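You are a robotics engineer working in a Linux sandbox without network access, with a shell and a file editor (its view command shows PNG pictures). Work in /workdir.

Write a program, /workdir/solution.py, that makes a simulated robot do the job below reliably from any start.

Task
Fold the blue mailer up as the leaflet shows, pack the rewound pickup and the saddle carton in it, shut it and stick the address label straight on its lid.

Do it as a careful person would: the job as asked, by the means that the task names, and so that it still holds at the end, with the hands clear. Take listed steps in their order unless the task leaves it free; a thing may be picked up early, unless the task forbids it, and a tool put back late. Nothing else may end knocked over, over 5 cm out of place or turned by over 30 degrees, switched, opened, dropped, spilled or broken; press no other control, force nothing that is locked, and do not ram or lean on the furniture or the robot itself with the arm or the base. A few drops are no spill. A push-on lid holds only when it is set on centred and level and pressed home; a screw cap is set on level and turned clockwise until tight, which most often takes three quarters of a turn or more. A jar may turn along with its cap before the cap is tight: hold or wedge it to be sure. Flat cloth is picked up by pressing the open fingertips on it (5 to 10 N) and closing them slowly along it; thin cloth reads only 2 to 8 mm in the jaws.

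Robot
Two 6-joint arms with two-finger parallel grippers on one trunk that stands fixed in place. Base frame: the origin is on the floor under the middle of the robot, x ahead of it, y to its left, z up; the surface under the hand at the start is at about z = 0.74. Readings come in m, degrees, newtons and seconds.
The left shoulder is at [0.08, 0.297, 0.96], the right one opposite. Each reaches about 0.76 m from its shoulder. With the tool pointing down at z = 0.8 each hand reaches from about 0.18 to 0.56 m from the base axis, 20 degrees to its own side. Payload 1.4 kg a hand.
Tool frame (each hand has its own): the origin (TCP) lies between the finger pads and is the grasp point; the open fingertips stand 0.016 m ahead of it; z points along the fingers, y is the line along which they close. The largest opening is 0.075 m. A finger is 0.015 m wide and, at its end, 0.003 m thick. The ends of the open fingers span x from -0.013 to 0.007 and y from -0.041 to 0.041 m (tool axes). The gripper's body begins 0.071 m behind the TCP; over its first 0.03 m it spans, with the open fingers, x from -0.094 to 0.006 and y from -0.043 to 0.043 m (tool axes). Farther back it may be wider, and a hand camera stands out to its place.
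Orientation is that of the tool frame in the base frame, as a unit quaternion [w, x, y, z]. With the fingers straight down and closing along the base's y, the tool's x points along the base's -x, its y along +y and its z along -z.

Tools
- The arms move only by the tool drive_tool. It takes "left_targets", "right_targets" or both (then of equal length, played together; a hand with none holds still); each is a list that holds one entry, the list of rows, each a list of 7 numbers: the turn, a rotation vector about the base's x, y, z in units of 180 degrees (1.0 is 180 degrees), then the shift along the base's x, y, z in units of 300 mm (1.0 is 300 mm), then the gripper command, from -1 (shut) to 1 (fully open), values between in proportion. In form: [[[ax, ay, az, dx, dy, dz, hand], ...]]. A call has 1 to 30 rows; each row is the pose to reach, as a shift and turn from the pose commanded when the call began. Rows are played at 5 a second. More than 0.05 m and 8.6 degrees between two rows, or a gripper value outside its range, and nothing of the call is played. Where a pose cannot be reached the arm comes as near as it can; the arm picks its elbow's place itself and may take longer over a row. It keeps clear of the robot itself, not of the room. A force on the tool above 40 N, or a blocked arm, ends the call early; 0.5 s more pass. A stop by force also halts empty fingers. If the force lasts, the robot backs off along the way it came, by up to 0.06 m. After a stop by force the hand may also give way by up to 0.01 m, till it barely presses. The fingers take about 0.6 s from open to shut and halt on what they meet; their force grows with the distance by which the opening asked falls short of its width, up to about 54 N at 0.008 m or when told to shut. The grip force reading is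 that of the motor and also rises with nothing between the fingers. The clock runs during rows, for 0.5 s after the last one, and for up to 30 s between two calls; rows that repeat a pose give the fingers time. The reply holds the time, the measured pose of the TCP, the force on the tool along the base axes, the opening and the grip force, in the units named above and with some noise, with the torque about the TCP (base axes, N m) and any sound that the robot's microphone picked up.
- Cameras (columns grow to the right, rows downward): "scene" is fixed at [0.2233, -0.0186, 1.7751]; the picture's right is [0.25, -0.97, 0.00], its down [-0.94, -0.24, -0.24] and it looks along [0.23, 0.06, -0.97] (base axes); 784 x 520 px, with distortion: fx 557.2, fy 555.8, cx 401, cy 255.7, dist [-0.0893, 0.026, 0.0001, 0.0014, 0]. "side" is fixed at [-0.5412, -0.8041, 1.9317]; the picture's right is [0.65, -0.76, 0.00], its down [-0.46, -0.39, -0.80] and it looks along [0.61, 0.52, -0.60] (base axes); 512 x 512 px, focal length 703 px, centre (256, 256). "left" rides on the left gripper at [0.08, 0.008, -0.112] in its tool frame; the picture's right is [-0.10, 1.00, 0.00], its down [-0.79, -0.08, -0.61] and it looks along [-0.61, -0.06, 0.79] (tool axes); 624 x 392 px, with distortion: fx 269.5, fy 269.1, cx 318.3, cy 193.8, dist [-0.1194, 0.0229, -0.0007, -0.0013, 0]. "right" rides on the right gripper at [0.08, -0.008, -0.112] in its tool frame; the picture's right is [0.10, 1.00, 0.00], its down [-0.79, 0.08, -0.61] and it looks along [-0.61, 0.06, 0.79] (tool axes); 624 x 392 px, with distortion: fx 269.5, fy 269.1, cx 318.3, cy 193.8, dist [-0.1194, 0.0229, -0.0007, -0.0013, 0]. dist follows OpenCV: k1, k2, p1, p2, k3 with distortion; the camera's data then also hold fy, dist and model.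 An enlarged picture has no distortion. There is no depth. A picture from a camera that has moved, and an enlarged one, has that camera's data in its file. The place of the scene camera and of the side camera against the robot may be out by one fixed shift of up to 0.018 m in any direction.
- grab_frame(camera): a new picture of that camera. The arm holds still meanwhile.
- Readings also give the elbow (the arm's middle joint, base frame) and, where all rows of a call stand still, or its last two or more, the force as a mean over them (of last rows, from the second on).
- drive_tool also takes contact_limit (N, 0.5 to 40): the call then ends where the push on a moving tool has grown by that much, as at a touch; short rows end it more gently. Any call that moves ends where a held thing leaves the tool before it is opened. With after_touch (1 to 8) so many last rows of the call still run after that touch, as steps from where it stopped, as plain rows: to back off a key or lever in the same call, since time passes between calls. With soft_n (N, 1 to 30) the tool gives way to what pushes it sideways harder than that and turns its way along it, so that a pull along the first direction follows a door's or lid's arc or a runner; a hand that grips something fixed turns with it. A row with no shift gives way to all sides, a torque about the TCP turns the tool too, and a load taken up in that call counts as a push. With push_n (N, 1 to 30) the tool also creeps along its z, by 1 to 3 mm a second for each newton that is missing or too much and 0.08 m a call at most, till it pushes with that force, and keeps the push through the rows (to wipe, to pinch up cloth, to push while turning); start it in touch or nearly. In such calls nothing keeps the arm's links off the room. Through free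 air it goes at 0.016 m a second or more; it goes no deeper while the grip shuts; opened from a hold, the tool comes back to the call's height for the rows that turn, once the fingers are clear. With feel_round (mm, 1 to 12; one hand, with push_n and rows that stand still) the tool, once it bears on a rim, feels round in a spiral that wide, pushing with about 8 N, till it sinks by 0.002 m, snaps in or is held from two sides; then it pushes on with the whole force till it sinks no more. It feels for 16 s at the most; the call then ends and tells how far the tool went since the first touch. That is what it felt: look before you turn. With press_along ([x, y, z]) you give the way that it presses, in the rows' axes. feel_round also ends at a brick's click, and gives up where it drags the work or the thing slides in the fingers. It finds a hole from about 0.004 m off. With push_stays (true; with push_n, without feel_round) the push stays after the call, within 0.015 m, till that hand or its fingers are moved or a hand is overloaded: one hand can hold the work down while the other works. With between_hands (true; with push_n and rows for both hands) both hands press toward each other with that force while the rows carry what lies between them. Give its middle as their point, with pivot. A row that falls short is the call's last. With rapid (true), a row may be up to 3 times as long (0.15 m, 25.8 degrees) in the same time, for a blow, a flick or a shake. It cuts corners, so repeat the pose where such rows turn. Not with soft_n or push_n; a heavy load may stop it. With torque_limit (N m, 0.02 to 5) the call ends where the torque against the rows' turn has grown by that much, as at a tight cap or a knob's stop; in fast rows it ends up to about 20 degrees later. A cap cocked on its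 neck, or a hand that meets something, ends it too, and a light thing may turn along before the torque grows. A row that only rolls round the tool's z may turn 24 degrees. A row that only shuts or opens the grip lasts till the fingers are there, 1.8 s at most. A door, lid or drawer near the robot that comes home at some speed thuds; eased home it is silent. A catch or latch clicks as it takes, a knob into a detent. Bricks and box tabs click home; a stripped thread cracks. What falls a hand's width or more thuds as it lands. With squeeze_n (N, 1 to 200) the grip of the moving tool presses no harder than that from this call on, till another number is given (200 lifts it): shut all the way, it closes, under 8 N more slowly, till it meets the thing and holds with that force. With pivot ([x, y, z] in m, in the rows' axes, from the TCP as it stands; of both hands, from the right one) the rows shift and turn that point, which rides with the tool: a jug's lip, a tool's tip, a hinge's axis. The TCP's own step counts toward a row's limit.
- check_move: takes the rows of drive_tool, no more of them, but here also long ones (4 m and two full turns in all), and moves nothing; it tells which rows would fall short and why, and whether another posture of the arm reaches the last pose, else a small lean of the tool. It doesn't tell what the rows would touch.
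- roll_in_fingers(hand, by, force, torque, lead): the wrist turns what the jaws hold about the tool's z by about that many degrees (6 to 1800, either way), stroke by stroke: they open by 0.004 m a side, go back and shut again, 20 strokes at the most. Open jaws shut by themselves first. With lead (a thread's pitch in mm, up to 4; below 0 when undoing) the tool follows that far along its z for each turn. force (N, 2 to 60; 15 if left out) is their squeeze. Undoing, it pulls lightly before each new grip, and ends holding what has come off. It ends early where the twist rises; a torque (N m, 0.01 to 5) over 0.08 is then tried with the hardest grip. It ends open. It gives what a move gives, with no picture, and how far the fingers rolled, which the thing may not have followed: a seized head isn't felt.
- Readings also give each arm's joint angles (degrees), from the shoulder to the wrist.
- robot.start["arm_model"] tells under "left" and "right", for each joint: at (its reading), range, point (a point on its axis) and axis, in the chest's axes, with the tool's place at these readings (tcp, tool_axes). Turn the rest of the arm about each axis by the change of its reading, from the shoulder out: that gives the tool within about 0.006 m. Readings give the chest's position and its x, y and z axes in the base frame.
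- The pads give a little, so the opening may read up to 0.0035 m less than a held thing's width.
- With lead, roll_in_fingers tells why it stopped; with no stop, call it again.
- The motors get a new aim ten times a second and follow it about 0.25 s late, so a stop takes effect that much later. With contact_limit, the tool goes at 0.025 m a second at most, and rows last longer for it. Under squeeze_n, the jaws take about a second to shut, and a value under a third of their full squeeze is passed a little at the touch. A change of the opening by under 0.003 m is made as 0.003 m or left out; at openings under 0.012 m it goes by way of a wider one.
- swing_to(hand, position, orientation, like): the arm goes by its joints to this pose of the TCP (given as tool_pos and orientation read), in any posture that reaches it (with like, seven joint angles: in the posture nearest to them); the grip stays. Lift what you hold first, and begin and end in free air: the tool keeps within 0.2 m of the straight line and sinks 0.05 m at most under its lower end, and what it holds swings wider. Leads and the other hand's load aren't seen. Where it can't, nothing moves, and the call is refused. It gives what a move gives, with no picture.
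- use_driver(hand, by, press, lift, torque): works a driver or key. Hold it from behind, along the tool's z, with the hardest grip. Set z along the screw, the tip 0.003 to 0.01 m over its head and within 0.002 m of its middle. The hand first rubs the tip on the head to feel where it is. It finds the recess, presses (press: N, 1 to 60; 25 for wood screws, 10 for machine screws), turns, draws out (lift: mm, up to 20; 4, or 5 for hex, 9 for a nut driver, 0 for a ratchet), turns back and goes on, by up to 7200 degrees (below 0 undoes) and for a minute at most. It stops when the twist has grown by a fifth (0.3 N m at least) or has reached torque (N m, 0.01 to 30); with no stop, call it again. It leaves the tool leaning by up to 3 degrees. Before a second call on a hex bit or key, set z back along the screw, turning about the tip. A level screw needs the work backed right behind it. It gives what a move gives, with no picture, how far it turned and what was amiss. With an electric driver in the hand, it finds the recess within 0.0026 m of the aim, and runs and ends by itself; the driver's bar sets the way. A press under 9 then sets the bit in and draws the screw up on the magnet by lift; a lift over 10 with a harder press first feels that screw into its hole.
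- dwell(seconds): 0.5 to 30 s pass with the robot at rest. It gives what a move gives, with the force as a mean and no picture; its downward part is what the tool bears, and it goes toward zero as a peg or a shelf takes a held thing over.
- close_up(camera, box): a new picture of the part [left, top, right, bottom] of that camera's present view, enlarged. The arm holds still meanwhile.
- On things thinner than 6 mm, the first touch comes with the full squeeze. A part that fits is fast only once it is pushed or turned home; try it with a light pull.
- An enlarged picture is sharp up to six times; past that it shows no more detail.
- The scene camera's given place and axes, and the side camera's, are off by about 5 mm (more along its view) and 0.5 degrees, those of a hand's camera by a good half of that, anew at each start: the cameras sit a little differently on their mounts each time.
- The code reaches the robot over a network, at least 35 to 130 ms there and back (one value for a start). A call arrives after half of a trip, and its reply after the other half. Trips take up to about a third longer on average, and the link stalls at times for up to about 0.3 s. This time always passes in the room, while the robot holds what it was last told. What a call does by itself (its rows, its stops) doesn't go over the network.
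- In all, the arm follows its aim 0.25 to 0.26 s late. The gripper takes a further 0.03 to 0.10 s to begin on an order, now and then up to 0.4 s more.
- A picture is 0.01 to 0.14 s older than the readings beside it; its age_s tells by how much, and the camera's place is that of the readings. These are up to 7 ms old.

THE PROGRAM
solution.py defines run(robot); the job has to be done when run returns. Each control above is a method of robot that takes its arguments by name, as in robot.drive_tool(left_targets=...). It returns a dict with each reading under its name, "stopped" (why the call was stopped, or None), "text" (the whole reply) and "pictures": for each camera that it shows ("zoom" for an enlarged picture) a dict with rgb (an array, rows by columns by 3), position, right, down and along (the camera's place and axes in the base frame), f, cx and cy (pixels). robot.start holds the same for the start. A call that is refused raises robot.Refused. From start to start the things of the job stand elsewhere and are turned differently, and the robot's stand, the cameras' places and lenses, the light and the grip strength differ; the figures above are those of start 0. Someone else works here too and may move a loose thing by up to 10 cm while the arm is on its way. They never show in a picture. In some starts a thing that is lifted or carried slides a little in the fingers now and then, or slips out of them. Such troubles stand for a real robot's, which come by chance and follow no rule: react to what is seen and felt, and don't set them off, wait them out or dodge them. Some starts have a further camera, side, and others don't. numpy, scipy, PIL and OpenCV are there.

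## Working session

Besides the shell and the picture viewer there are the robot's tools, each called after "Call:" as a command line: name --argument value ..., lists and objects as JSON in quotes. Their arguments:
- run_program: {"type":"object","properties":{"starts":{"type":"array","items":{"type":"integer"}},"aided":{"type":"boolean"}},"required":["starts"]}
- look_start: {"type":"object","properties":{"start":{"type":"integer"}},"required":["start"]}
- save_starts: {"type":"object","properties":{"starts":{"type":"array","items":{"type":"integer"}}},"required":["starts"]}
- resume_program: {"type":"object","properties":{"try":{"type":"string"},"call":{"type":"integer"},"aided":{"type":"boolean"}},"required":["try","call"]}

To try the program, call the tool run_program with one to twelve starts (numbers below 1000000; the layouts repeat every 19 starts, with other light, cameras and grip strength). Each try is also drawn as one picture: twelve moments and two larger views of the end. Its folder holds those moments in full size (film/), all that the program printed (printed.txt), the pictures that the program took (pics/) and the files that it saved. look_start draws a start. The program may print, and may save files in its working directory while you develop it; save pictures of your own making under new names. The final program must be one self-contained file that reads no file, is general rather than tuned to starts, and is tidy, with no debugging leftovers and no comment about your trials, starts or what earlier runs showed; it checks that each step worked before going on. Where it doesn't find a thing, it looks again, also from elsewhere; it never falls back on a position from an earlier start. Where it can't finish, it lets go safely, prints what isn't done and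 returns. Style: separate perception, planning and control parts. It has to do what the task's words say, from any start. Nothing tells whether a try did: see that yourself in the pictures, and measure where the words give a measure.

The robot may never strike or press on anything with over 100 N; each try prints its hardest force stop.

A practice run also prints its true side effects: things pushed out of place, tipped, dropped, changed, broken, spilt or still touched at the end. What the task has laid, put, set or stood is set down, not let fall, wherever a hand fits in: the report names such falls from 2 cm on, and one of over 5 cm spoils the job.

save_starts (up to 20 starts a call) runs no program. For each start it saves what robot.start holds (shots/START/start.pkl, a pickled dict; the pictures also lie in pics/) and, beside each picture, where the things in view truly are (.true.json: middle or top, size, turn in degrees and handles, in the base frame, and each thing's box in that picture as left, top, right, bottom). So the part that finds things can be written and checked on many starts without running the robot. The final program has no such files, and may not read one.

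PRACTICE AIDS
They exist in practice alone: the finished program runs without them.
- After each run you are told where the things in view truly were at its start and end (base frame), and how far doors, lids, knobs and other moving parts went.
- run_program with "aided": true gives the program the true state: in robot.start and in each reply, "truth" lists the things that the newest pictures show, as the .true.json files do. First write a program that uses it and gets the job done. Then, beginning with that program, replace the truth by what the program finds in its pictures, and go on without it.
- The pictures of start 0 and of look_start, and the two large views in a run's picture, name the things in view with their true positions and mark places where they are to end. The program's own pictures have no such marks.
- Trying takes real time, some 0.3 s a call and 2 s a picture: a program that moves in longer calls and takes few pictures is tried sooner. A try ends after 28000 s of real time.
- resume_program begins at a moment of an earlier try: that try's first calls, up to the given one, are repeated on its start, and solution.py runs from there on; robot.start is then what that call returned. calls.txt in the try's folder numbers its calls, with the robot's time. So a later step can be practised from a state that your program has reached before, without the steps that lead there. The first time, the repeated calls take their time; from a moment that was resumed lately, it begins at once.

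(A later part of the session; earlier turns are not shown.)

```bash
cd /workdir && sed -n '/===== raise_walls/,$p' runs/081_start3/log.txt | grep -v '^CK' | sed -n '28,400p' | cut -c1-200
```

```text
[92] 3/3 r[34,-84,57] e[2,1,-3] F[1,0,-1] o49.7 M[4,9]y-0t0 front=53/49
[93] seen r d[4,9,0]y-0 front=53 back=50 lbe=4
[95] seen r d[1,-1,0]y-0 front=52 back=49 lbe=4
[96] pin 12@0c0  r[3,25,0] e[3,-5,-4] F[0,0,22] o0.0 M[0,1]y0t0 
WAY left front_stroke[-22] (388,-5,-90) 12@-90c158 24@-90c159 36@-90c161 24@-90c159
[99] seen l d[-2,4,-1]y0 front=52 back=49 lbe=4
[100] 2/2 l[-24,-90,27] e[-2,-3,-6] F[1,0,-1] o0.0 M[1,-2]y-0t0 
[101] 7/7 l[-24,-22,28] e[-2,-8,1] F[-1,-7,8] o0.0 M[1,-2]y-0t0 rfe=-11/-1 front=141/147 lfe=-11/-1
[103] 4/4 l[-21,-73,42] e[1,1,-1] F[3,2,-2] o0.0 M[1,-1]y-0t0 front=84/79
[104] seen l d[1,-2,0]y-0 front=84 back=51 lbe=4
[107] seen r d[0,-2,0]y-0 front=84 back=49 lbe=4
[108] pin 24@0c-111  r[139,0,1] e[4,0,-4] F[-1,0,21] o0.0 M[0,1]y0t0 
WAY left regrip_stroke['back','left',143,(111,85),12,55,1] (388,-4,-90) 40@152c27 35@-171c-4 60@-131c-29 36@166c7
[111] seen l d[-2,5,0]y0 front=86 back=50
[112] 4/4 l[-113,64,30] e[-3,-1,-2] F[-1,3,0] o2.2 M[1,-3]y0t0 back=61/62
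[113] 7/7 l[-115,25,23] e[-4,0,1] F[-4,0,8] o2.5 M[1,-3]y0t0 
[115] 7/7 l[-136,62,65] e[1,-1,-5] F[1,0,-1] o25.6 M[1,-2]y0t0 
[116] seen l d[1,-1,1]y-0 front=87 back=79
===== fold_ears
[119] seen r d[0,-5,-2]y0 front=84 back=77
[120] pin 24@-30c2  r[52,-6,2] e[7,-6,-4] F[1,-1,23] o0.0 M[0,2]y-0t0 
WAY left ear_stroke['back','left'] (387,-3,-90) 36@170c-73 36@-170c-70 48@-150c-50 48@-150c-50
[122] seen l d[1,2,-2]y-1 front=84 back=79 lbe=5
[123] 2/2 l[-118,60,14] e[0,0,-4] F[-1,4,0] o0.0 M[0,0]y0t0 
[124] 7/7 l[-54,28,6] e[-5,-4,-9] F[-1,1,-2] o0.0 M[0,0]y0t0 back=74/84 lbe=132/152
[126] 4/4 l[-100,18,23] e[1,-2,-2] F[1,-1,-2] o0.0 M[0,0]y0t0 back=65/79 lbe=73/88
[127] seen l d[-1,2,2]y0 front=85 back=63 lbe=80!73
WAY left ear_stroke['front','left'] (391,-4,-91) 24@-150c-25 24@180c-24
[129] seen l d[0,0,0]y-0 front=84 back=62 lbe=77
[130] 2/2 l[-116,-61,19] e[1,0,1] F[1,-1,1] o0.0 M[0,-1]y0t0 
[131] 7/7 l[-55,-33,10] e[-4,-4,-5] F[0,2,0] o0.0 M[0,-1]y0t0 front=80/84 lfe=153/152
[133] 4/4 l[-101,-16,20] e[1,1,-3] F[0,2,0] o0.0 M[0,-1]y0t0 front=79/84 lfe=89/88
[134] seen l d[-2,0,-1]y-0 front=81 back=62 lfe=88?12 lbe=77
[138] seen l d[1,-1,1]y0 front=80 back=65 lfe=90 lbe=74
[139] pin 12@-90c180  l[-47,-3,-1] e[-2,-3,-4] F[-1,1,21] o0.0 M[0,0]y-0t0 
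WAY right ear_stroke['back','right'] (391,-3,-91) 60@10c-85 60@-0c-90 60@-20c-111 48@-30c-115
[141] seen r d[-1,-3,1]y0 front=80 back=64 lfe=90 lbe=74
[142] 2/2 r[119,69,7] e[2,1,-5] F[1,3,0] o0.0 M[0,2]y-0t0 
[143] 7/7 r[55,25,9] e[6,-5,-6] F[1,-1,2] o0.0 M[0,2]y-0t0 rbe=133/152 back=61/84
[145] 4/4 r[102,23,29] e[1,-3,-4] F[0,0,-1] o0.0 M[0,2]y-0t0 rbe=76/88 back=60/64
[146] seen r d[4,0,-1]y-0 front=80 back=60 lfe=90 lbe=74 rbe=73
WAY right ear_stroke['front','right'] (388,-6,-90) 36@-10c-130
[149] seen r d[-3,1,0]y-0 front=79 back=61 lfe=90 lbe=74 rbe=73
[150] 2/2 r[117,-68,17] e[0,-2,1] F[1,-2,1] o0.0 M[1,0]y0t0 
[151] 7/7 r[54,-32,11] e[3,-3,-4] F[1,2,0] o0.0 M[1,0]y0t0 rfe=152/152
[153] 4/4 r[101,-19,23] e[0,0,-2] F[0,1,-1] o0.0 M[1,0]y0t0 rfe=88/88
[154] seen r d[2,0,0]y-0 front=80 back=61 lfe=90 lbe=74 rfe=88 rbe=73
===== roll_sides
WAY left pry_stroke['leftinner',(-204.3,-22),64,0,-1] (389,-5,-91) 7@180c-90
[158] seen r d[0,-1,0]y0 front=80 back=59 lfe=90 lbe=74 rfe=90 rbe=73
[159] pin 0@-180c-23  r[45,0,0] e[0,0,-3] F[0,1,20] o0.0 M[-1,0]y-0t0 
[161] seen l d[-2,3,-1]y-0 front=80 back=59 lfe=89 lbe=76 rfe=90 rbe=73
[162] 4/4 l[-179,-24,3] e[-2,-2,0] F[-7,0,4] o43.6 M[1,-1]y0t0 
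[163] 5/5 l[-144,-24,53] e[4,-2,-7] F[-3,-2,1] o43.2 M[1,-1]y0t0 lt=29/44 li=37/14
[164] 1/1 l[-155,-25,69] e[-1,-3,-5] F[1,0,-3] o42.8 M[1,-1]y0t0 lo=0/1 lt=9/20 li=14/4
[165] seen l d[-1,1,2]y0 front=80 back=59 lfe=88 lbe=76 lt=19?8!9 li=5?9!14 rfe=90 rbe=73
[168] seen r d[4,-4,0]y-0 front=79 back=60 lfe=88 lbe=77!73 lt=19?6!9 li=5?6!14 rfe=90 rbe=79
[169] pin 12@-90c-67  r[47,-3,1] e[2,-3,-3] F[-2,1,21] o0.0 M[-1,1]y-0t0 lt=9/19 li=14/5
WAY left stand_stroke['left',-1] (389,-5,-91) 56@180c-90 58@180c-90 60@180c-90
[171] seen l d[-4,1,-4]y-1 front=80 back=58 lfe=88 lbe=76 lt=19!9 li=5!14 rfe=90 rbe=79
[172] 2/2 l[-192,0,12] e[-1,0,-1] F[0,-2,1] o0.0 M[1,0]y0t0 lt=9/19 li=14/5
[173] 6/6 l[-70,-1,73] e[-2,-1,2] F[-4,-1,2] o0.0 M[1,0]y0t0 lfe=113/90 lo=94/90 lt=19/52 lbe=98/90 li=18/5
[175] 2/2 l[-138,0,61] e[1,0,-1] F[1,-1,1] o0.0 M[1,0]y0t0 lo=52/48 lt=11/30 lbe=74/76 li=15/5
[176] seen l d[-2,0,2]y0 front=80 back=58 lfe=88 lbe=76?12 lo=50 lt=20?8!11 li=4!15 rfe=91 rbe=79
WAY right brace_stroke['right',42,0] (389,0,-91) 42@0c-180
[179] seen r d[4,-1,2]y0 front=80 back=60 lfe=88 lbe=75?12 lo=51 lt=20?8!11 li=4!15 rfe=91 rbe=75
[180] 2/2 r[69,10,60] e[2,-1,0] F[1,-2,4] o61.6 M[-1,0]y-0t3 lt=11/20 li=15/4
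[181] 3/3 r[72,1,47] e[5,0,-4] F[2,0,13] o21.6 M[-1,0]y-0t0 lo=46/51 lt=11/20 lbe=81/75 li=15/4
WAY left roll_stroke['left',-1] (388,-4,-91) 64@-146c-63 59@-132c-58 49@-122c-66 40@-90c-90
[183] seen l d[1,4,-2]y-1 front=84 back=83 lfe=88 lbe=103!81 lo=45 lt=20!11 li=5!15 rfe=91 rbe=76
[184] 2/2 l[-137,-1,57] e[-1,-1,-2] F[0,0,-2] o0.0 M[-1,-2]y0t0 lt=11/20 lbe=81/103 li=15/5
[186] 10/10 l[-76,2,34] e[3,2,5] F[-2,-2,2] o15.5 M[-1,-2]y0t1 lo=90/90 lt=78/90 lbe=90/103 li=90/90
  !![190] None ['heard: click']
[193] 2/2 l[-80,-1,85] e[0,-1,-4] F[0,0,-2] o21.6 M[0,-1]y0t0 
[194] seen l d[0,0,3]y1 front=86 back=85 rfe=93 rbe=76
WAY right pry_stroke['rightinner',(204.3,-22),64,-20,1] (392,-5,-90) 21@-71c-93
[198] seen l d[-2,-1,-3]y-1 front=88 back=86 rfe=93!88 rbe=76
[199] pin 12@-89c-179  l[-46,-4,1] e[-1,-4,-3] F[1,-1,21] o0.0 M[1,-1]y0t0 
[201] seen r d[2,-5,0]y0 front=88 back=88 rfe=89 rbe=73
[202] 4/4 r[179,-30,5] e[1,-8,0] F[8,-2,5] o45.4 M[-1,2]y-0t0 
[203] 5/5 r[149,-30,51] e[2,-8,-9] F[4,1,0] o45.4 M[-1,2]y-0t0 rt=20/44 ri=41/14
[204] 1/1 r[155,-27,69] e[1,-5,-5] F[0,0,0] o45.0 M[-1,2]y-0t0 ro=0/0 rt=5/20 ri=17/5
[205] seen r d[1,2,1]y-0 front=88 back=88 rfe=88 rbe=73 rt=18?8!5 ri=6?8!17
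[209] seen l d[-3,3,-1]y0 front=89 back=85 rfe=88 rbe=73 rt=18?8!5 ri=6?8!17
[210] pin 24@-120c178  l[-49,11,0] e[-4,-7,-5] F[-1,0,23] o0.0 M[1,-1]y-0t0 rt=5/18 ri=17/6
WAY right stand_stroke['right',1] (391,-2,-91) 57@12c-82 59@12c-81 58@0c-90 62@-23c-107
[212] seen r d[0,0,1]y-1 front=88 back=88 rfe=88 rbe=73 rt=18?8!5 ri=6?8!17
[213] 2/2 r[192,1,14] e[0,1,2] F[1,1,1] o0.0 M[1,-1]y1t0 rt=6/18 ri=18/6
[214] 6/6 r[75,-1,74] e[7,-1,2] F[9,-3,5] o0.0 M[1,-1]y1t0 ro=90/90 rt=25/52 ri=30/6 rbe=90/90
[216] 2/2 r[140,1,63] e[-1,1,1] F[-1,-3,0] o0.0 M[1,-1]y1t0 ro=49/48 rt=11/30 ri=19/6
[217] UNSEEN r d[0,0,0]y0 front=88 back=88 rfe=88 rbe=73?12 ro=48?12 rt=30?12!11 ri=6?8!19
[218] seen s d[1,-3,0]y1 front=88 back=87 rfe=88 rbe=87 ro=45 rt=28?7!11 ri=9?7!19
WAY left edge_hold_stroke['front',88,(-30,-93),42,-38,1,10] (388,-3,-91) 38@-178c178
[221] seen l d[-3,4,-1]y1 front=88 back=87 rfe=87 rbe=87 ro=45 rt=27?6!11 ri=8?6!19
[222] 4/4 l[-31,-54,43] e[-1,-1,0] F[-2,-1,1] o2.5 M[0,0]y-0t0 rt=11/27 ri=19/8
[223] 1/1 l[-34,-53,41] e[-4,0,-2] F[1,1,10] o2.5 M[0,0]y-0t0 rt=11/27 ri=19/8
WAY right roll_stroke['right',1] (392,-0,-91) 64@-34c-117 55@-38c-113 43@-47c-107 40@-90c-90
[225] seen r d[1,-1,3]y0 front=90 back=87 rfe=88 rbe=87 ro=48 rt=23!11 ri=6!19
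[226] 2/2 r[133,1,62] e[1,1,0] F[0,1,0] o0.0 M[0,0]y-0t0 rt=11/23 ri=19/6
[228] 10/10 r[80,4,33] e[1,4,4] F[1,1,2] o13.0 M[-2,2]y1t0 ro=90/90 rt=70/90 ri=102/90
  !![232] None ['heard: click']
  !![234] None ["right hand out of reach, approached as far as the arm can: row 5 (row 5: the arm would meet the robot's body; short by 0.007 m and 1.0 degrees)"]
[236] 2/2 r[102,-56,39] e[22,-56,-49] F[-4,3,-3] o22.0 M[14,-18]y-4t1 
[237] seen r d[19,-21,0]y-3 front=91 back=87
===== pack
cost inf
l ['carton', -26, 0] 12 0=lw:-3b138 1=lw:-3b138 4=lw:-3b138
  !![240] stopped in row 11 (right hand): the force on the tool passed its limit at 45 N (the readings are from after the stop); the commanded pose is now the measured one ['stopped in row 11 (right h
WAY left strokes[] (370,-20,-94)->(360,-20,-80) 22@-178c180 22@-171c-173 22@-164c-167
[244] UNSEEN l d[0,0,0]y-0 
[245] UNSEEN s d[0,0,0]y-0 
Trying again to pack the carton: the mailer is not as expected.
  !![249] None ['heard: thud']
[251] UNSEEN s d[0,0,0]y-0 
[251] UNSEEN s d[-79,-162,1]y60 
[253] UNSEEN l d[0,0,0]y-0 
[253] UNSEEN l d[-74,40,1]y-32 
[255] UNSEEN s d[0,0,0]y-0 
[255] UNSEEN s d[-149,70,1]y4 
[257] UNSEEN l d[0,0,0]y-0 
[257] UNSEEN l d[-62,169,1]y-48 
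[259] UNSEEN s d[0,0,0]y-0 
[259] UNSEEN s d[-149,70,1]y4 
[262] UNSEEN r d[0,0,0]y-0 
[262] UNSEEN r d[-163,-73,1]y28 
[264] UNSEEN s d[0,0,0]y-0 
[264] UNSEEN s d[-149,70,1]y4 
[266] UNSEEN r d[0,0,0]y-0 
[266] UNSEEN r d[-118,-47,1]y52 
[268] UNSEEN s d[0,0,0]y-0 
[268] UNSEEN s d[-19,126,1]y-44 
    ~~~~~~~~~~~~^^^^^^^^^^^^^^^^^^^^^^^^^^^^^^^^^^^^^^^^^^^^^^^^^
                 lambda: self.transfer(self.way_for(*(step(name) for name in ITEMS if name not in self.packed))), 5)
                 ^^^^^^^^^^^^^^^^^^^^^^^^^^^^^^^^^^^^^^^^^^^^^^^^^^^^^^^^^^^^^^^^^^^^^^^^^^^^^^^^^^^^^^^^^^^^^^^^^^^
  File "solution.py", line 2280, in achieve
    self.locate()
    ~~~~~~~~~~~^^
  File "solution.py", line 2096, in locate
    raise Trouble("the mailer cannot be made out")
<run_path>.Trouble: the mailer cannot be made out
```

```bash
cd /workdir && for s in 1 7; do echo "--- $s"; sed -n '/===== raise_walls/,$p' runs/081_start$s/log.txt | grep -v '^CK' | head -n -9 | cut -c1-260; done
```

```text
--- 1
===== raise_walls
cost inf
l ['back', 'left', 100, (109, 88), 45, 31, -1] 25 7=j3:-90 8=j3:-90 9=j3:-90
WAY left pry_stroke['leftbackear',(-127.5,76),42,0,-1] (310,-64,-93) 7@180c-90
[58] seen r d[-2,0,0]y0 
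[59] pin nan@-180c-135  r[14,9,1] e[4,-1,-2] F[0,2,21] o0.0 M[1,0]y-0t0 
[61] seen l d[4,0,0]y-0 
[62] 4/4 l[-103,72,2] e[-3,-4,-1] F[-9,-3,2] o43.3 M[-2,0]y0t0 
[63] 5/5 l[-98,72,24] e[-7,-4,-7] F[-11,-7,1] o43.2 M[-2,0]y0t0 lbe=29/42
[64] 1/1 l[-101,74,38] e[1,-2,-3] F[-4,-6,0] o42.6 M[-2,0]y0t0 lbe=11/19
[65] seen l d[-1,2,0]y0 lbe=12
WAY left strokes[] (312,-65,-94)->(320,80,-110) 12@180c-90 32@180c-90 45@176c-93 45@163c-106
[67] seen l d[1,0,0]y-0 lbe=12
[68] 10/10 l[-100,77,20] e[-2,-4,2] F[-2,-5,3] o2.1 M[0,0]y0t0 lbe=46/45
[71] 5/5 l[-215,103,21] e[2,0,2] F[1,-2,1] o2.1 M[7,5]y0t0 
[72] 3/3 l[-128,79,47] e[1,-2,-3] F[0,0,-2] o18.1 M[8,4]y0t0 lbe=23/20
[73] seen l d[6,3,0]y1 lbe=26
WAY right pry_stroke['rightbackear',(127.5,76),42,0,1] (321,73,-109) 7@-0c-90
[75] seen l d[1,1,0]y0 lbe=26
[76] pin 0@-180c-45  l[-13,9,1] e[-3,-1,-2] F[-2,-1,22] o0.0 M[0,0]y-0t0 
[78] seen r d[-1,-4,0]y0 lbe=26
[79] 4/4 r[103,76,2] e[2,0,-1] F[9,0,2] o44.5 M[0,2]y-0t0 
[80] 5/5 r[98,76,22] e[8,0,-9] F[7,0,1] o44.5 M[-1,1]y-0t0 rbe=26/42
[81] 1/1 r[100,76,40] e[-2,-1,-1] F[-1,0,-1] o43.9 M[-1,1]y-0t0 rbe=15/19
[82] seen r d[1,2,0]y-0 lbe=26 rbe=15
[85] seen l d[0,0,0]y-0 lbe=26 rbe=14
[86] pin 24@-120c157  l[-20,-1,-1] e[-10,-11,-5] F[-1,-1,22] o0.0 M[0,0]y0t0 
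WAY right raise_stroke['back','right',100,(109,88),45,31,1] (320,73,-109) 15@38c-88 53@41c-67 52@-21c-47 63@17c-45
[88] seen r d[0,0,0]y0 lbe=24 rbe=15
[90] 10/10 r[102,83,22] e[2,-6,1] F[0,-3,2] o1.9 M[0,0]y0t0 rbe=46/45
[91] 8/8 r[112,48,31] e[4,0,-7] F[-4,4,-2] o2.1 M[0,0]y0t0 rbe=-4/20 back=97/100
[93] 7/7 r[149,80,48] e[1,-3,-4] F[-1,-1,-2] o25.6 M[0,0]y0t0 rbe=7/20 back=52/55
[94] seen r d[-6,3,1]y-1 back=48 lbe=23 rbe=15!7
WAY right tip_stroke[45] (325,78,-110) 0@-180c68
[98] seen r d[6,-2,0]y1 back=51 lbe=22 rbe=9
[99] 2/2 r[45,100,70] e[0,-3,2] F[2,-1,0] o0.0 M[-1,0]y-0t0 
[100] 3/3 r[45,131,13] e[0,-3,2] F[1,-1,1] o0.0 M[-1,3]y-0t49 
[101] 1/1 r[47,131,22] e[2,-4,-6] F[-1,0,-1] o0.0 M[-1,3]y-0t49 
[102] seen r d[1,3,1]y-0 base=51 back=50 lbe=21 rbe=7
WAY right strokes[] (324,71,-109)->(360,80,-110) 30@-90c0 10@-90c0 10@90c0 14@-91c-1
[104] seen r d[-3,-1,-1]y0 base=51 back=49 lbe=20 rbe=6
[105] 4/4 r[31,-43,112] e[-1,0,4] F[0,0,4] o2.5 M[1,0]y-0t45 front=12/-1
[106] 5/5 r[14,-20,43] e[0,-6,3] F[5,-2,4] o2.5 M[3,-7]y1t0 front=99/100
[107] 3/3 r[34,-85,56] e[2,0,-4] F[0,0,0] o50.1 M[1,4]y1t0 front=50/49
[108] seen r d[2,4,0]y1 front=50 back=48 lbe=21 rbe=6
[111] seen l d[2,1,0]y-0 front=48 back=48 lbe=21 rbe=6
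[112] pin 12@-180c-180  l[-3,27,2] e[-3,-3,-2] F[-1,0,21] o0.0 M[-1,0]y0t0 
WAY right front_stroke[22] (363,74,-109) 12@-90c22 24@-90c21 36@-90c19 24@-90c21
route took 4s
  !![113] None ['right hand out of reach, approached as far as the arm can: row 26 (row 26: the arm would meet the other arm; short by 0.005 m and 0.0 degrees)']
  !![114] None ['right hand out of reach, approached as far as the arm can: row 1 (row 1: the arm would meet the other arm; short by 0.013 m and 0.0 degrees)']
  !![115] None ['right hand out of reach, approached as far as the arm can: row 1 (row 1: the arm would meet the other arm; short by 0.017 m and 3.0 degrees)']
  File "solution.py", line 2257, in perform
--- 7
===== raise_walls
cost inf
l ['back', 'left', 88, (109, 88), 45, 34, -1] 24 1=platform:-6b138
WAY right pry_stroke['rightbackear',(127.5,76),42,0,1] (229,-17,-71) 7@0c-90
[48] seen l d[-1,-2,0]y-0 
[49] pin 24@150c158  l[-16,12,3] e[-6,2,-2] F[-1,0,21] o0.0 M[1,1]y0t0 
[51] seen r d[2,0,-1]y1 
[52] 4/4 r[102,74,2] e[1,-2,-1] F[8,-3,2] o45.7 M[-1,1]y-0t0 
[53] 5/5 r[94,75,27] e[4,-1,-4] F[7,0,2] o45.7 M[-1,1]y-0t0 rbe=33/42
[54] 1/1 r[100,74,39] e[-2,-2,-2] F[-1,0,-1] o45.0 M[-1,1]y-0t0 rbe=12/19
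[55] seen r d[1,1,0]y-0 rbe=11
WAY right strokes[] (229,-19,-71)->(320,-20,-50) 13@-21c-91 33@-19c-96 47@-20c-101 47@0c-80
[57] seen r d[-1,0,0]y0 rbe=11
[58] 10/10 r[99,77,20] e[1,-3,1] F[1,-3,3] o2.2 M[0,0]y-0t0 rbe=46/45
[61] 4/4 r[95,196,20] e[1,0,1] F[-1,-4,1] o2.2 M[-1,2]y-1t1 
[62] 3/3 r[126,67,46] e[-2,-2,-4] F[-6,-7,0] o18.0 M[-2,-3]y-2t0 rbe=22/20
[63] seen r d[0,-5,-1]y-2 rbe=22
WAY left pry_stroke['leftbackear',(-127.5,76),42,0,-1] (316,-23,-52) 7@180c-90
[65] seen r d[-4,4,0]y0 rbe=22
[66] pin 0@-180c-135  r[13,6,-2] e[3,-4,-4] F[0,0,19] o0.0 M[2,-1]y-0t0 
[68] seen l d[1,-1,1]y-1 rbe=22
[69] 4/4 l[-103,77,2] e[-3,1,-1] F[-9,0,2] o43.2 M[0,0]y0t0 
[70] 5/5 l[-95,77,28] e[-5,1,-3] F[-10,-2,2] o43.2 M[1,-1]y0t0 lbe=34/42
[71] 1/1 l[-100,77,40] e[1,1,-1] F[1,1,-1] o42.5 M[1,-1]y0t0 lbe=18/19
[72] seen l d[1,2,0]y0 lbe=18 rbe=21
[76] seen r d[1,-3,0]y0 lbe=18 rbe=21
[77] pin 24@-90c180  r[10,-2,-3] e[0,-12,-7] F[0,-1,22] o0.0 M[-1,1]y-0t0 
WAY left raise_stroke['back','left',88,(109,88),45,31,-1] (317,-21,-52) 15@142c-92 52@150c-114 59@173c177 65@160c-131
[79] seen l d[-1,1,-1]y-0 lbe=19 rbe=20
[81] 10/10 l[-103,84,23] e[-2,-5,2] F[-1,-3,2] o2.2 M[0,0]y0t0 lbe=45/45
[82] 7/7 l[-113,56,32] e[-4,1,-6] F[0,1,-7] o2.2 M[0,0]y0t0 back=87/88 lbe=-5/20
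[84] 7/7 l[-148,88,46] e[-1,0,-2] F[2,0,-3] o25.9 M[0,0]y0t0 back=45/48 lbe=6/20
[85] seen l d[-1,2,-1]y-0 back=51!45 lbe=15!6 rbe=16!22
WAY left tip_stroke[-45] (317,-18,-53) 0@-180c113
[89] seen l d[1,2,0]y0 back=46 lbe=7 rbe=20
[90] 2/2 l[-45,107,65] e[0,-2,2] F[0,0,0] o0.0 M[0,-1]y-0t0 
[91] 3/3 l[-42,133,12] e[3,-2,3] F[4,2,0] o0.0 M[0,1]y-0t44 
[92] 1/1 l[-48,133,24] e[-3,-2,-4] F[-1,-1,-1] o0.0 M[0,1]y-0t44 
[93] seen l d[0,2,0]y0 base=46 back=46 lbe=7 rbe=21
WAY left strokes[] (321,-16,-52)->(380,60,-80) 30@-90c-180 0@102c-180 10@76c166 14@-118c152
[95] seen l d[1,0,1]y-0 base=45 back=44 lbe=6 rbe=20
[96] 4/4 l[-32,-50,102] e[0,2,3] F[-1,1,2] o2.5 M[-1,-4]y0t40 front=18/-2
[97] 8/8 l[-74,64,39] e[0,-4,-1] F[3,-1,1] o2.5 M[3,-4]y1t0 front=100/100
[98] 3/3 l[-34,-86,57] e[-2,-1,-3] F[0,0,-1] o50.0 M[0,4]y-1t0 front=53/49
[99] seen l d[-1,5,0]y-1 front=52 back=43 lbe=6 rbe=21
[102] seen r d[1,-2,-2]y1 front=52 back=42 lbe=6 rbe=21
[103] pin 12@-1c-1  r[4,27,-2] e[4,-3,-6] F[-1,3,20] o0.0 M[0,1]y-1t0 
WAY left front_stroke[-22] (382,60,-80) 24@-60c160 36@-70c163 36@-90c161 24@-120c157
  !![105] None ['left hand out of reach, approached as far as the arm can: row 3 (row 3: the arm would meet the other arm; short by 0.009 m and 1.0 degrees)']
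  !![106] None ['left hand out of reach, approached as far as the arm can: row 1 (row 1: the arm would meet the other arm; short by 0.013 m and 0.0 degrees)']
  !![107] None ['left hand out of reach, approached as far as the arm can: row 1 (row 1: the arm would meet the other arm; short by 0.014 m and 0.0 degrees)']
  File "solution.py", line 2257, in perform
```

```bash
cd /workdir && sed -n '/===== raise_walls/,$p' runs/081_start9/log.txt | grep -v '^CK' | grep -v '^\[[0-9]*\] [0-9]*/[0-9]* .*y-\?[01]t0 $' | head -n -9 | cut -c1-180
```

```text
===== raise_walls
cost inf
l ['back', 'left', 100, (109, 88), 45, 31, -1] 25 5=j3:-90 6=j3:-90 7=j3:-90 8=j3:-90 9=j3:-90 10=j3:-90 17=j5:4
WAY left pry_stroke['leftbackear',(-127.5,76),42,0,-1] (309,12,-108) 7@180c-90
[66] seen r d[-1,-1,0]y0 
[67] pin 12@-90c-113  r[16,8,1] e[6,-2,-3] F[1,0,22] o0.0 M[1,0]y-0t0 
[69] seen l d[2,0,-1]y-1 
[71] 5/5 l[-96,74,24] e[-6,-2,-7] F[-7,4,1] o45.2 M[-1,0]y0t0 lbe=28/42
[72] 1/1 l[-101,74,37] e[1,-2,-5] F[1,-1,-1] o44.6 M[-1,0]y0t0 lbe=9/19
[73] seen l d[-2,1,0]y0 lbe=9
WAY left strokes[] (309,12,-108)->(340,60,-100) 12@-180c-90 25@-180c-90 45@-180c-90 45@-173c-82
[75] seen l d[1,0,0]y-0 lbe=9
[76] 10/10 l[-100,78,21] e[-2,-3,2] F[-1,-5,2] o2.1 M[-1,0]y0t0 lbe=46/45
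[80] 3/3 l[-128,78,47] e[2,-3,-3] F[0,0,-2] o18.1 M[7,2]y-0t0 lbe=22/20
[81] seen l d[7,1,0]y0 lbe=24
[83] seen r d[-1,0,0]y0 lbe=23
[84] pin 0@-180c-135  r[16,8,-1] e[6,-2,-4] F[2,-1,22] o0.0 M[0,0]y-0t0 
WAY left strokes[] (340,53,-99)->(340,100,-100) 12@-180c-90 25@-180c-90 38@-180c-90 45@179c-91
[86] seen l d[3,1,0]y-0 lbe=23
[87] 10/10 l[-100,77,21] e[-2,-3,2] F[0,-5,1] o2.1 M[-1,0]y0t0 lbe=46/45
[91] 3/3 l[-128,80,48] e[1,-1,-3] F[-2,6,-1] o18.1 M[7,3]y0t0 lbe=24/23
[92] seen l d[6,3,0]y0 lbe=26
WAY right pry_stroke['rightbackear',(127.5,76),42,0,1] (342,94,-100) 7@0c-90
[94] seen l d[1,1,0]y-0 lbe=26
[95] pin 0@-180c-45  l[-13,8,1] e[-3,-2,-2] F[0,2,22] o0.0 M[0,0]y0t0 
[97] seen r d[-1,-1,0]y1 lbe=25
[99] 5/5 r[97,73,24] e[6,-3,-7] F[9,-3,2] o43.5 M[0,1]y-0t0 rbe=30/42
[100] 1/1 r[100,75,38] e[-2,-2,-3] F[-2,2,-1] o42.9 M[0,1]y-0t0 rbe=10/19
[101] seen r d[1,2,0]y-0 lbe=24 rbe=10
[104] seen l d[0,-1,0]y-1 lbe=24 rbe=10
[105] pin 24@-119c157  l[-16,-1,-1] e[-6,-11,-5] F[-1,-2,22] o0.0 M[0,0]y0t0 
WAY right raise_stroke['back','right',100,(109,88),45,31,1] (343,93,-100) 15@38c-88 53@41c-67 52@-21c-47 59@11c-48
[107] seen r d[0,0,-1]y0 lbe=23 rbe=10
[109] 10/10 r[103,84,22] e[2,-5,1] F[2,-6,2] o2.1 M[0,0]y1t0 rbe=46/45
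[110] 8/8 r[112,49,30] e[3,1,-8] F[-4,3,1] o2.1 M[0,0]y1t0 rbe=-4/20 back=98/100
[112] 7/7 r[146,75,54] e[0,-1,-3] F[0,1,0] o25.5 M[0,0]y1t0 rbe=9/20 back=52/55
[113] seen r d[-4,1,1]y0 back=50 lbe=20 rbe=34!9
WAY left tip_stroke[-45] (345,97,-99) 0@-180c158
[117] seen l d[4,0,-1]y-1 back=52 lbe=21 rbe=34!9
[118] 2/2 l[-46,101,69] e[-1,-2,2] F[-1,-2,0] o0.0 M[-1,0]y0t0 rbe=9/34
[119] 3/3 l[-45,132,11] e[0,-2,1] F[-1,-3,1] o0.0 M[-1,1]y0t50 rbe=9/34
[120] 1/1 l[-45,133,24] e[0,-2,-4] F[0,1,-1] o0.0 M[-1,1]y0t50 rbe=9/34
[121] seen l d[-1,2,1]y0 base=50 back=49 lbe=22 rbe=34!9
WAY right strokes[] (346,94,-100) 30@-90c-0 20@-90c-0 0@-94c-0 14@-90c-0
[124] seen r d[-2,0,1]y0 base=51 back=50 lbe=20 rbe=34!9
[125] 4/4 r[31,-40,115] e[-1,1,5] F[-1,-1,2] o2.5 M[2,0]y-1t47 rbe=9/34 front=10/-2
[126] 5/5 r[31,-46,44] e[-2,-1,4] F[2,-2,3] o2.5 M[1,0]y-1t0 rbe=9/34 front=97/100
[127] 3/3 r[35,-86,56] e[3,-1,-5] F[0,-1,-1] o50.0 M[3,12]y1t0 rbe=9/34 back=48/53 front=48/49
[128] seen r d[2,12,1]y2 front=48 back=49 lbe=21 rbe=34!9
[131] seen l d[2,-1,-1]y-1 front=46 back=48 lbe=21 rbe=34!9
[132] pin 12@-179c-179  l[-3,27,1] e[-3,-3,-3] F[-1,0,21] o0.0 M[-1,0]y0t0 rbe=9/34
WAY right front_stroke[22] (357,88,-98) 12@-90c-0 24@-90c-0 36@-90c-0 24@-90c-0
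[134] seen r d[-2,2,1]y1 front=47 back=49 lbe=22 rbe=34!9
[135] 2/2 r[24,-94,24] e[2,-2,-3] F[0,0,0] o0.0 M[1,-1]y-0t0 rbe=9/34
[136] 7/7 r[26,-25,27] e[4,-11,0] F[3,-5,7] o0.0 M[1,-1]y-0t0 rbe=9/34 rfe=-5/0 front=137/147
[138] 4/4 r[24,-80,41] e[2,-2,-2] F[1,0,0] o0.0 M[1,-1]y-0t0 rbe=9/34 front=82/79
[139] seen r d[-3,3,0]y-0 front=84 back=49 lbe=22 rbe=34!9
[142] seen r d[6,-3,-1]y-0 front=84 back=47 lbe=21 rbe=31!9
[143] pin 24@0c-110  r[141,-3,0] e[6,-3,-5] F[0,-1,22] o0.0 M[-2,1]y0t0 rbe=9/34
WAY left regrip_stroke['back','left',143,(111,85),12,55,1] (358,87,-98) 36@155c36 35@-173c-4 60@-131c-29 36@166c7
[146] seen l d[-1,0,1]y0 front=84 back=48 lbe=21 rbe=31!9
[147] 4/4 l[-112,62,34] e[-2,0,0] F[0,-3,1] o2.1 M[-1,2]y-1t0 rbe=9/31 lbe=15/21
[148] 7/7 l[-114,28,23] e[-3,3,1] F[-2,4,6] o2.9 M[-1,1]y-0t0 rbe=-2/31 lbe=-0/21
[150] 7/7 l[-135,62,68] e[1,-2,-3] F[0,-1,0] o26.0 M[-1,1]y-0t0 rbe=5/31 lbe=9/21
[151] seen l d[0,0,1]y-1 front=85 back=79 lbe=20!9 rbe=31!5
===== fold_ears
[154] seen r d[-1,0,-1]y-0 front=82 back=80 lbe=13!9 rbe=31!5
[155] pin 24@0c25  r[54,-5,1] e[9,-5,-5] F[1,-1,23] o0.0 M[0,0]y0t0 rbe=5/31 lbe=9/20
WAY left ear_stroke['back','left'] (359,89,-99) 24@150c-46 36@170c-51 36@-170c-28 36@-150c-6
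[157] seen l d[1,0,0]y0 front=82 back=80 lbe=10 rbe=31!5
[158] 2/2 l[-117,53,16] e[0,-2,-3] F[-1,2,-1] o0.0 M[-1,0]y-0t0 rbe=5/31
[159] 7/7 l[-51,30,13] e[-2,-1,-2] F[0,-2,1] o0.0 M[-1,0]y-0t0 rbe=5/31 lbe=146/152 back=73/84
[161] 4/4 l[-102,16,22] e[0,-3,-3] F[0,-1,0] o0.0 M[-1,0]y-0t0 rbe=5/31 lbe=85/88 back=73/80
[162] seen l d[1,-2,0]y-0 front=84 back=78!73 lbe=88?12 rbe=31!5
WAY left ear_stroke['front','left'] (356,87,-99) 36@-170c-50
[164] seen l d[-1,0,-1]y-0 front=82 back=73 lbe=84 rbe=31!5
[165] 2/2 l[-116,-65,17] e[1,-3,-1] F[-1,-1,-1] o0.0 M[0,1]y0t0 rbe=5/31
[166] 7/7 l[-53,-35,11] e[-3,-6,-5] F[-1,2,0] o0.0 M[0,1]y0t0 rbe=5/31 lfe=158/152 front=77/84
[168] 4/4 l[-102,-21,21] e[1,-3,-2] F[0,-1,-2] o0.0 M[0,1]y0t0 rbe=5/31 lfe=92/88 front=77/82
[169] seen l d[-1,1,0]y0 front=78 back=73 lfe=92 lbe=84 rbe=31!5
[173] seen l d[-1,1,1]y1 front=77 back=72 lfe=91 lbe=84 rbe=31!5
[174] pin 24@-91c-138  l[-47,-8,2] e[-2,-8,-3] F[1,-1,21] o0.0 M[1,-1]y-0t0 
WAY right ear_stroke['back','right'] (358,90,-98) 36@-10c-130 36@-30c-132 48@-30c-130 48@-30c-130
[176] seen r d[0,-1,-1]y0 front=77 back=67 lfe=91 lbe=84 rbe=29!-4
[177] 2/2 r[119,49,19] e[2,0,-2] F[0,2,-1] o0.0 M[0,0]y-0t0 rbe=0/29
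[178] 6/6 r[55,33,10] e[6,1,-5] F[1,0,-2] o0.0 M[0,1]y-0t0 rbe=5/152 back=71/84
[180] 4/4 r[100,24,30] e[-1,0,-1] F[0,0,0] o0.0 M[0,1]y-0t0 rbe=5/88 back=71/67
[181] seen r d[2,2,1]y-0 front=78 back=69 lfe=91 lbe=84 rbe=16?8!5
WAY right ear_stroke['back','right'] (358,88,-99) 36@50c-109 36@10c-107 48@-30c-130 48@-30c-130
[183] seen r d[-1,-1,0]y0 front=78 back=71 lfe=91 lbe=87 rbe=6
[185] 7/7 r[56,31,9] e[6,-1,-6] F[2,-2,1] o0.0 M[0,1]y-0t0 rbe=141/152 back=75/84
[187] 4/4 r[101,23,28] e[-1,0,-2] F[-2,-1,-1] o0.0 M[0,1]y-0t0 rbe=78/88 back=68/71
[188] seen r d[1,2,0]y-1 front=78 back=66 lfe=91 lbe=87 rbe=78
[191] seen l d[-3,0,0]y0 front=78 back=68 lfe=93 lbe=85 rbe=78
[192] pin 0@-180c180  l[-45,-3,1] e[0,-3,-2] F[0,0,21] o0.0 M[1,0]y0t0 
WAY right ear_stroke['front','right'] (359,91,-99) 36@10c-129 48@-0c-124 36@-10c-130
[194] seen r d[1,-1,0]y0 front=77 back=66 lfe=92 lbe=85 rbe=78
[196] 7/7 r[58,-32,10] e[7,-4,-5] F[2,1,1] o0.0 M[0,0]y-0t0 rfe=151/152 front=78/84
[198] 4/4 r[100,-19,25] e[-2,1,-1] F[-2,1,-1] o0.0 M[0,0]y-0t0 rfe=88/88 front=78/77
[199] seen r d[1,2,0]y-0 front=79 back=67 lfe=92 lbe=85 rfe=88 rbe=78
===== roll_sides
WAY left pry_stroke['leftinner',(-204.3,-22),64,0,-1] (359,89,-99) 7@-180c-90
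[203] seen r d[0,-1,0]y0 front=79 back=67 lfe=92 lbe=85 rfe=89 rbe=79
[204] pin nan@-180c-23  r[46,-1,-1] e[1,-1,-3] F[-1,1,21] o0.0 M[0,0]y-0t0 
[206] seen l d[1,-2,-1]y-1 front=78 back=68 lfe=91 lbe=86 rfe=89 rbe=79
[208] 5/5 l[-144,-22,55] e[3,0,-5] F[-3,5,2] o45.2 M[0,1]y0t0 lt=21/45 li=49/14 lo=-0/5
[209] 1/1 l[-154,-24,71] e[0,-2,-2] F[-1,4,-2] o45.0 M[0,1]y0t0 lt=6/20 li=20/4 lo=-0/-0
[210] seen l d[-4,6,1]y3 front=74 back=68 lfe=92 lbe=86 lt=24?8!6 li=9?8!20 rfe=90 rbe=79
[213] seen r d[4,-4,1]y-2 front=79 back=66 lfe=92 lbe=86 lt=24?8!6 li=9?8!20 rfe=90 rbe=78
[214] pin 12@2c-21  r[48,-1,0] e[3,-1,-4] F[0,0,21] o0.0 M[-1,0]y1t0 lt=6/24 li=20/9
WAY left stand_stroke['left',-1] (359,88,-99) 57@-168c-82 59@-168c-81 61@-168c-81
[216] seen l d[-1,-1,-1]y-0 front=77 back=67 lfe=91 lbe=85 lt=25!6 li=14!20 rfe=90 rbe=78
[217] 2/2 l[-199,-1,29] e[-13,-1,3] F[-7,-1,4] o0.0 M[0,1]y0t0 lt=4/25 li=21/14
[218] 6/6 l[-64,-4,68] e[3,-4,-3] F[1,-1,-2] o0.0 M[1,1]y0t0 lt=6/52 lo=0/90 lbe=85/90
[220] 2/2 l[-137,1,66] e[1,1,1] F[2,-1,1] o0.0 M[1,1]y0t0 lt=6/30 li=25/14 lo=0/48 lbe=85/85
[221] seen l d[1,1,1]y0 front=77 back=66 lfe=91 lbe=86 lo=-4!0 lt=22!6 li=14!25 rfe=92!88 rbe=78
cost inf
l ['left', -1] 14 0=table:-7b12
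Trying again to latch the left wall: no place for the mailer where the card can be reached.
[228] seen s d[-1,1,2]y-0 front=117 back=71 lid=-5 lfe=97!92 lbe=84 lo=-4!-0 lt=18?9!6 li=10?9!25 rfe=98 rbe=77 ro=-6 rt=5?9
[230] seen r d[1,-2,1]y-0 front=83!78 back=69 lid=-5!0 lfe=97!92 lbe=84 lo=-4 lt=18?9 li=10?9 rfe=91 rbe=78 ro=-5!0 rt=5?9!1
[231] pin 12@45c-0  r[49,-1,-2] e[4,-1,-6] F[1,0,21] o0.0 M[0,1]y0t0 ro=0/-6 lfe=92/97 rfe=88/98 lid=0/-5 front=78/117
WAY left stand_stroke['left',-1] (358,87,-99) 57@-168c-82 59@-168c-81 61@-168c-81
[233] seen l d[0,0,-2]y-0 front=78 back=68 lfe=94 lbe=83 lt=24!6 li=12?6!25 rfe=91 rbe=78 ro=-5!0 rt=5?9!1
[234] 2/2 l[-190,-1,23] e[-3,-1,-1] F[-1,-1,-1] o0.0 M[0,0]y0t0 lt=7/24 li=26/12 ro=0/-5
[235] 6/6 l[-71,0,73] e[-4,0,2] F[-5,1,1] o0.0 M[0,0]y0t0 lt=14/52 li=30/12 ro=0/-5 lo=95/90 lbe=103/90 lfe=120/94
[237] 2/2 l[-137,0,65] e[1,0,1] F[2,-1,1] o0.0 M[0,0]y0t0 lt=7/30 li=26/12 ro=0/-5 lo=53/48 lbe=85/83
[238] seen l d[-1,-1,-1]y-0 front=75 back=68 lfe=94 lbe=83?12 lo=51 lt=21!7 li=10!26 rfe=92!88 rbe=78 ro=-5!0 rt=5?7!1
cost inf
l ['left', -1] 14 0.6
WAY left strokes[] (357,87,-99)->(360,80,-80) 26@-149c174 26@-140c-176 26@-130c-167
[242] seen l d[0,1,0]y1 front=76 back=70 lfe=90 lbe=84 lo=53 lt=20!7 li=9!26 rfe=92!88 rbe=80 ro=-5 rt=5
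[243] 4/4 l[-31,-61,43] e[-1,1,2] F[-1,-1,0] o2.5 M[0,1]y-0t0 lt=7/20 li=26/9 ro=0/-5 rfe=88/92
[244] 3/3 l[-4,-65,43] e[-2,0,0] F[-2,-1,2] o2.5 M[-1,-1]y-1t0 lt=7/20 li=26/9 ro=0/-5 rfe=88/92
[245] 4/4 l[-46,-70,79] e[0,1,0] F[2,0,-1] o43.7 M[-1,-1]y-1t0 lt=7/20 li=26/9 rfe=88/92
[246] seen l d[-2,1,-1]y0 front=77 back=70 lfe=90 lbe=84 lo=53 lt=19!7 li=8!26 rfe=92!88 rbe=80 ro=-5 rt=5
WAY right brace_stroke['right',42,0] (361,83,-80) 42@-0c180
[248] seen r d[-3,1,1]y-1 front=77 back=70 lfe=90 lbe=84 lo=54 lt=19!7 li=8!26 rfe=92 rbe=80 ro=-4!0 rt=6!1 ri=4
[249] 2/2 r[69,1,56] e[4,-3,-4] F[0,0,4] o52.6 M[2,0]y0t0 lt=7/19 li=26/8 rt=1/6
[250] 3/3 r[72,-1,44] e[6,-1,-6] F[1,-2,13] o20.5 M[2,0]y0t0 lt=7/19 li=26/8 rt=1/6 back=82/91 rfe=87/92 front=86/91
l ['left', -1] 14 5=platform:-3b138
Trying again to latch the left wall: no way to reach the card.
[257] seen s d[3,-1,0]y1 front=83 back=81 lfe=100!92 lbe=84 lo=50 lt=23?8!7 li=17?8!26 rfe=89 rbe=78
WAY right brace_stroke['right',42,0] (360,82,-80) 42@0c-180
[259] seen r d[-3,1,0]y-1 front=84 back=80 lfe=101!92 lbe=84 lo=50 lt=23?8 li=17?8 rfe=90 rbe=78
[260] 2/2 r[70,1,52] e[3,-1,-4] F[0,-1,3] o38.8 M[1,0]y0t0 lfe=92/101
[261] 3/3 r[72,0,45] e[6,0,-6] F[1,-1,14] o21.5 M[1,0]y0t0 back=86/91 lfe=92/101
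WAY left roll_stroke['left',-1] (361,86,-81) 61@-168c-81 55@-142c-67 34@-116c-81 30@-90c-90
[263] seen l d[7,-3,0]y1 front=95 back=86 lfe=101!92 lbe=84 lo=51 lt=17!7 li=12?6!26 rfe=88 rbe=79
l ['left', -1] 14 5=lw:-3b74
Trying again to latch the left wall: no way to reach the card.
[270] seen s d[-4,2,0]y-0 front=83 back=80 lfe=101!92 lbe=84 lo=50 lt=21?8!7 li=19?8!26 rfe=89 rbe=79
WAY right brace_stroke['right',42,0] (360,83,-80) 42@-0c-180
[272] seen r d[-2,1,0]y-1 front=84 back=80 lfe=101!92 lbe=84 lo=50 lt=21?8 li=19?8 rfe=89 rbe=79
[273] 2/2 r[70,1,52] e[4,-1,-4] F[0,-1,4] o36.3 M[1,-1]y0t0 lfe=92/101
[274] 3/3 r[72,0,45] e[5,-1,-5] F[1,-1,12] o21.3 M[1,-1]y0t0 back=85/91 lfe=92/101
l ['left', -1] 14 5=platform:-3b138
Trying again to latch the left wall: no way to reach the card.
[279] seen s d[2,-1,1]y0 front=83 back=80 lfe=101!92 lbe=84 lo=50 lt=20?8!7 li=20?8!26 rfe=89 rbe=80 ro=4
  File "solution.py", line 2673, in do
```

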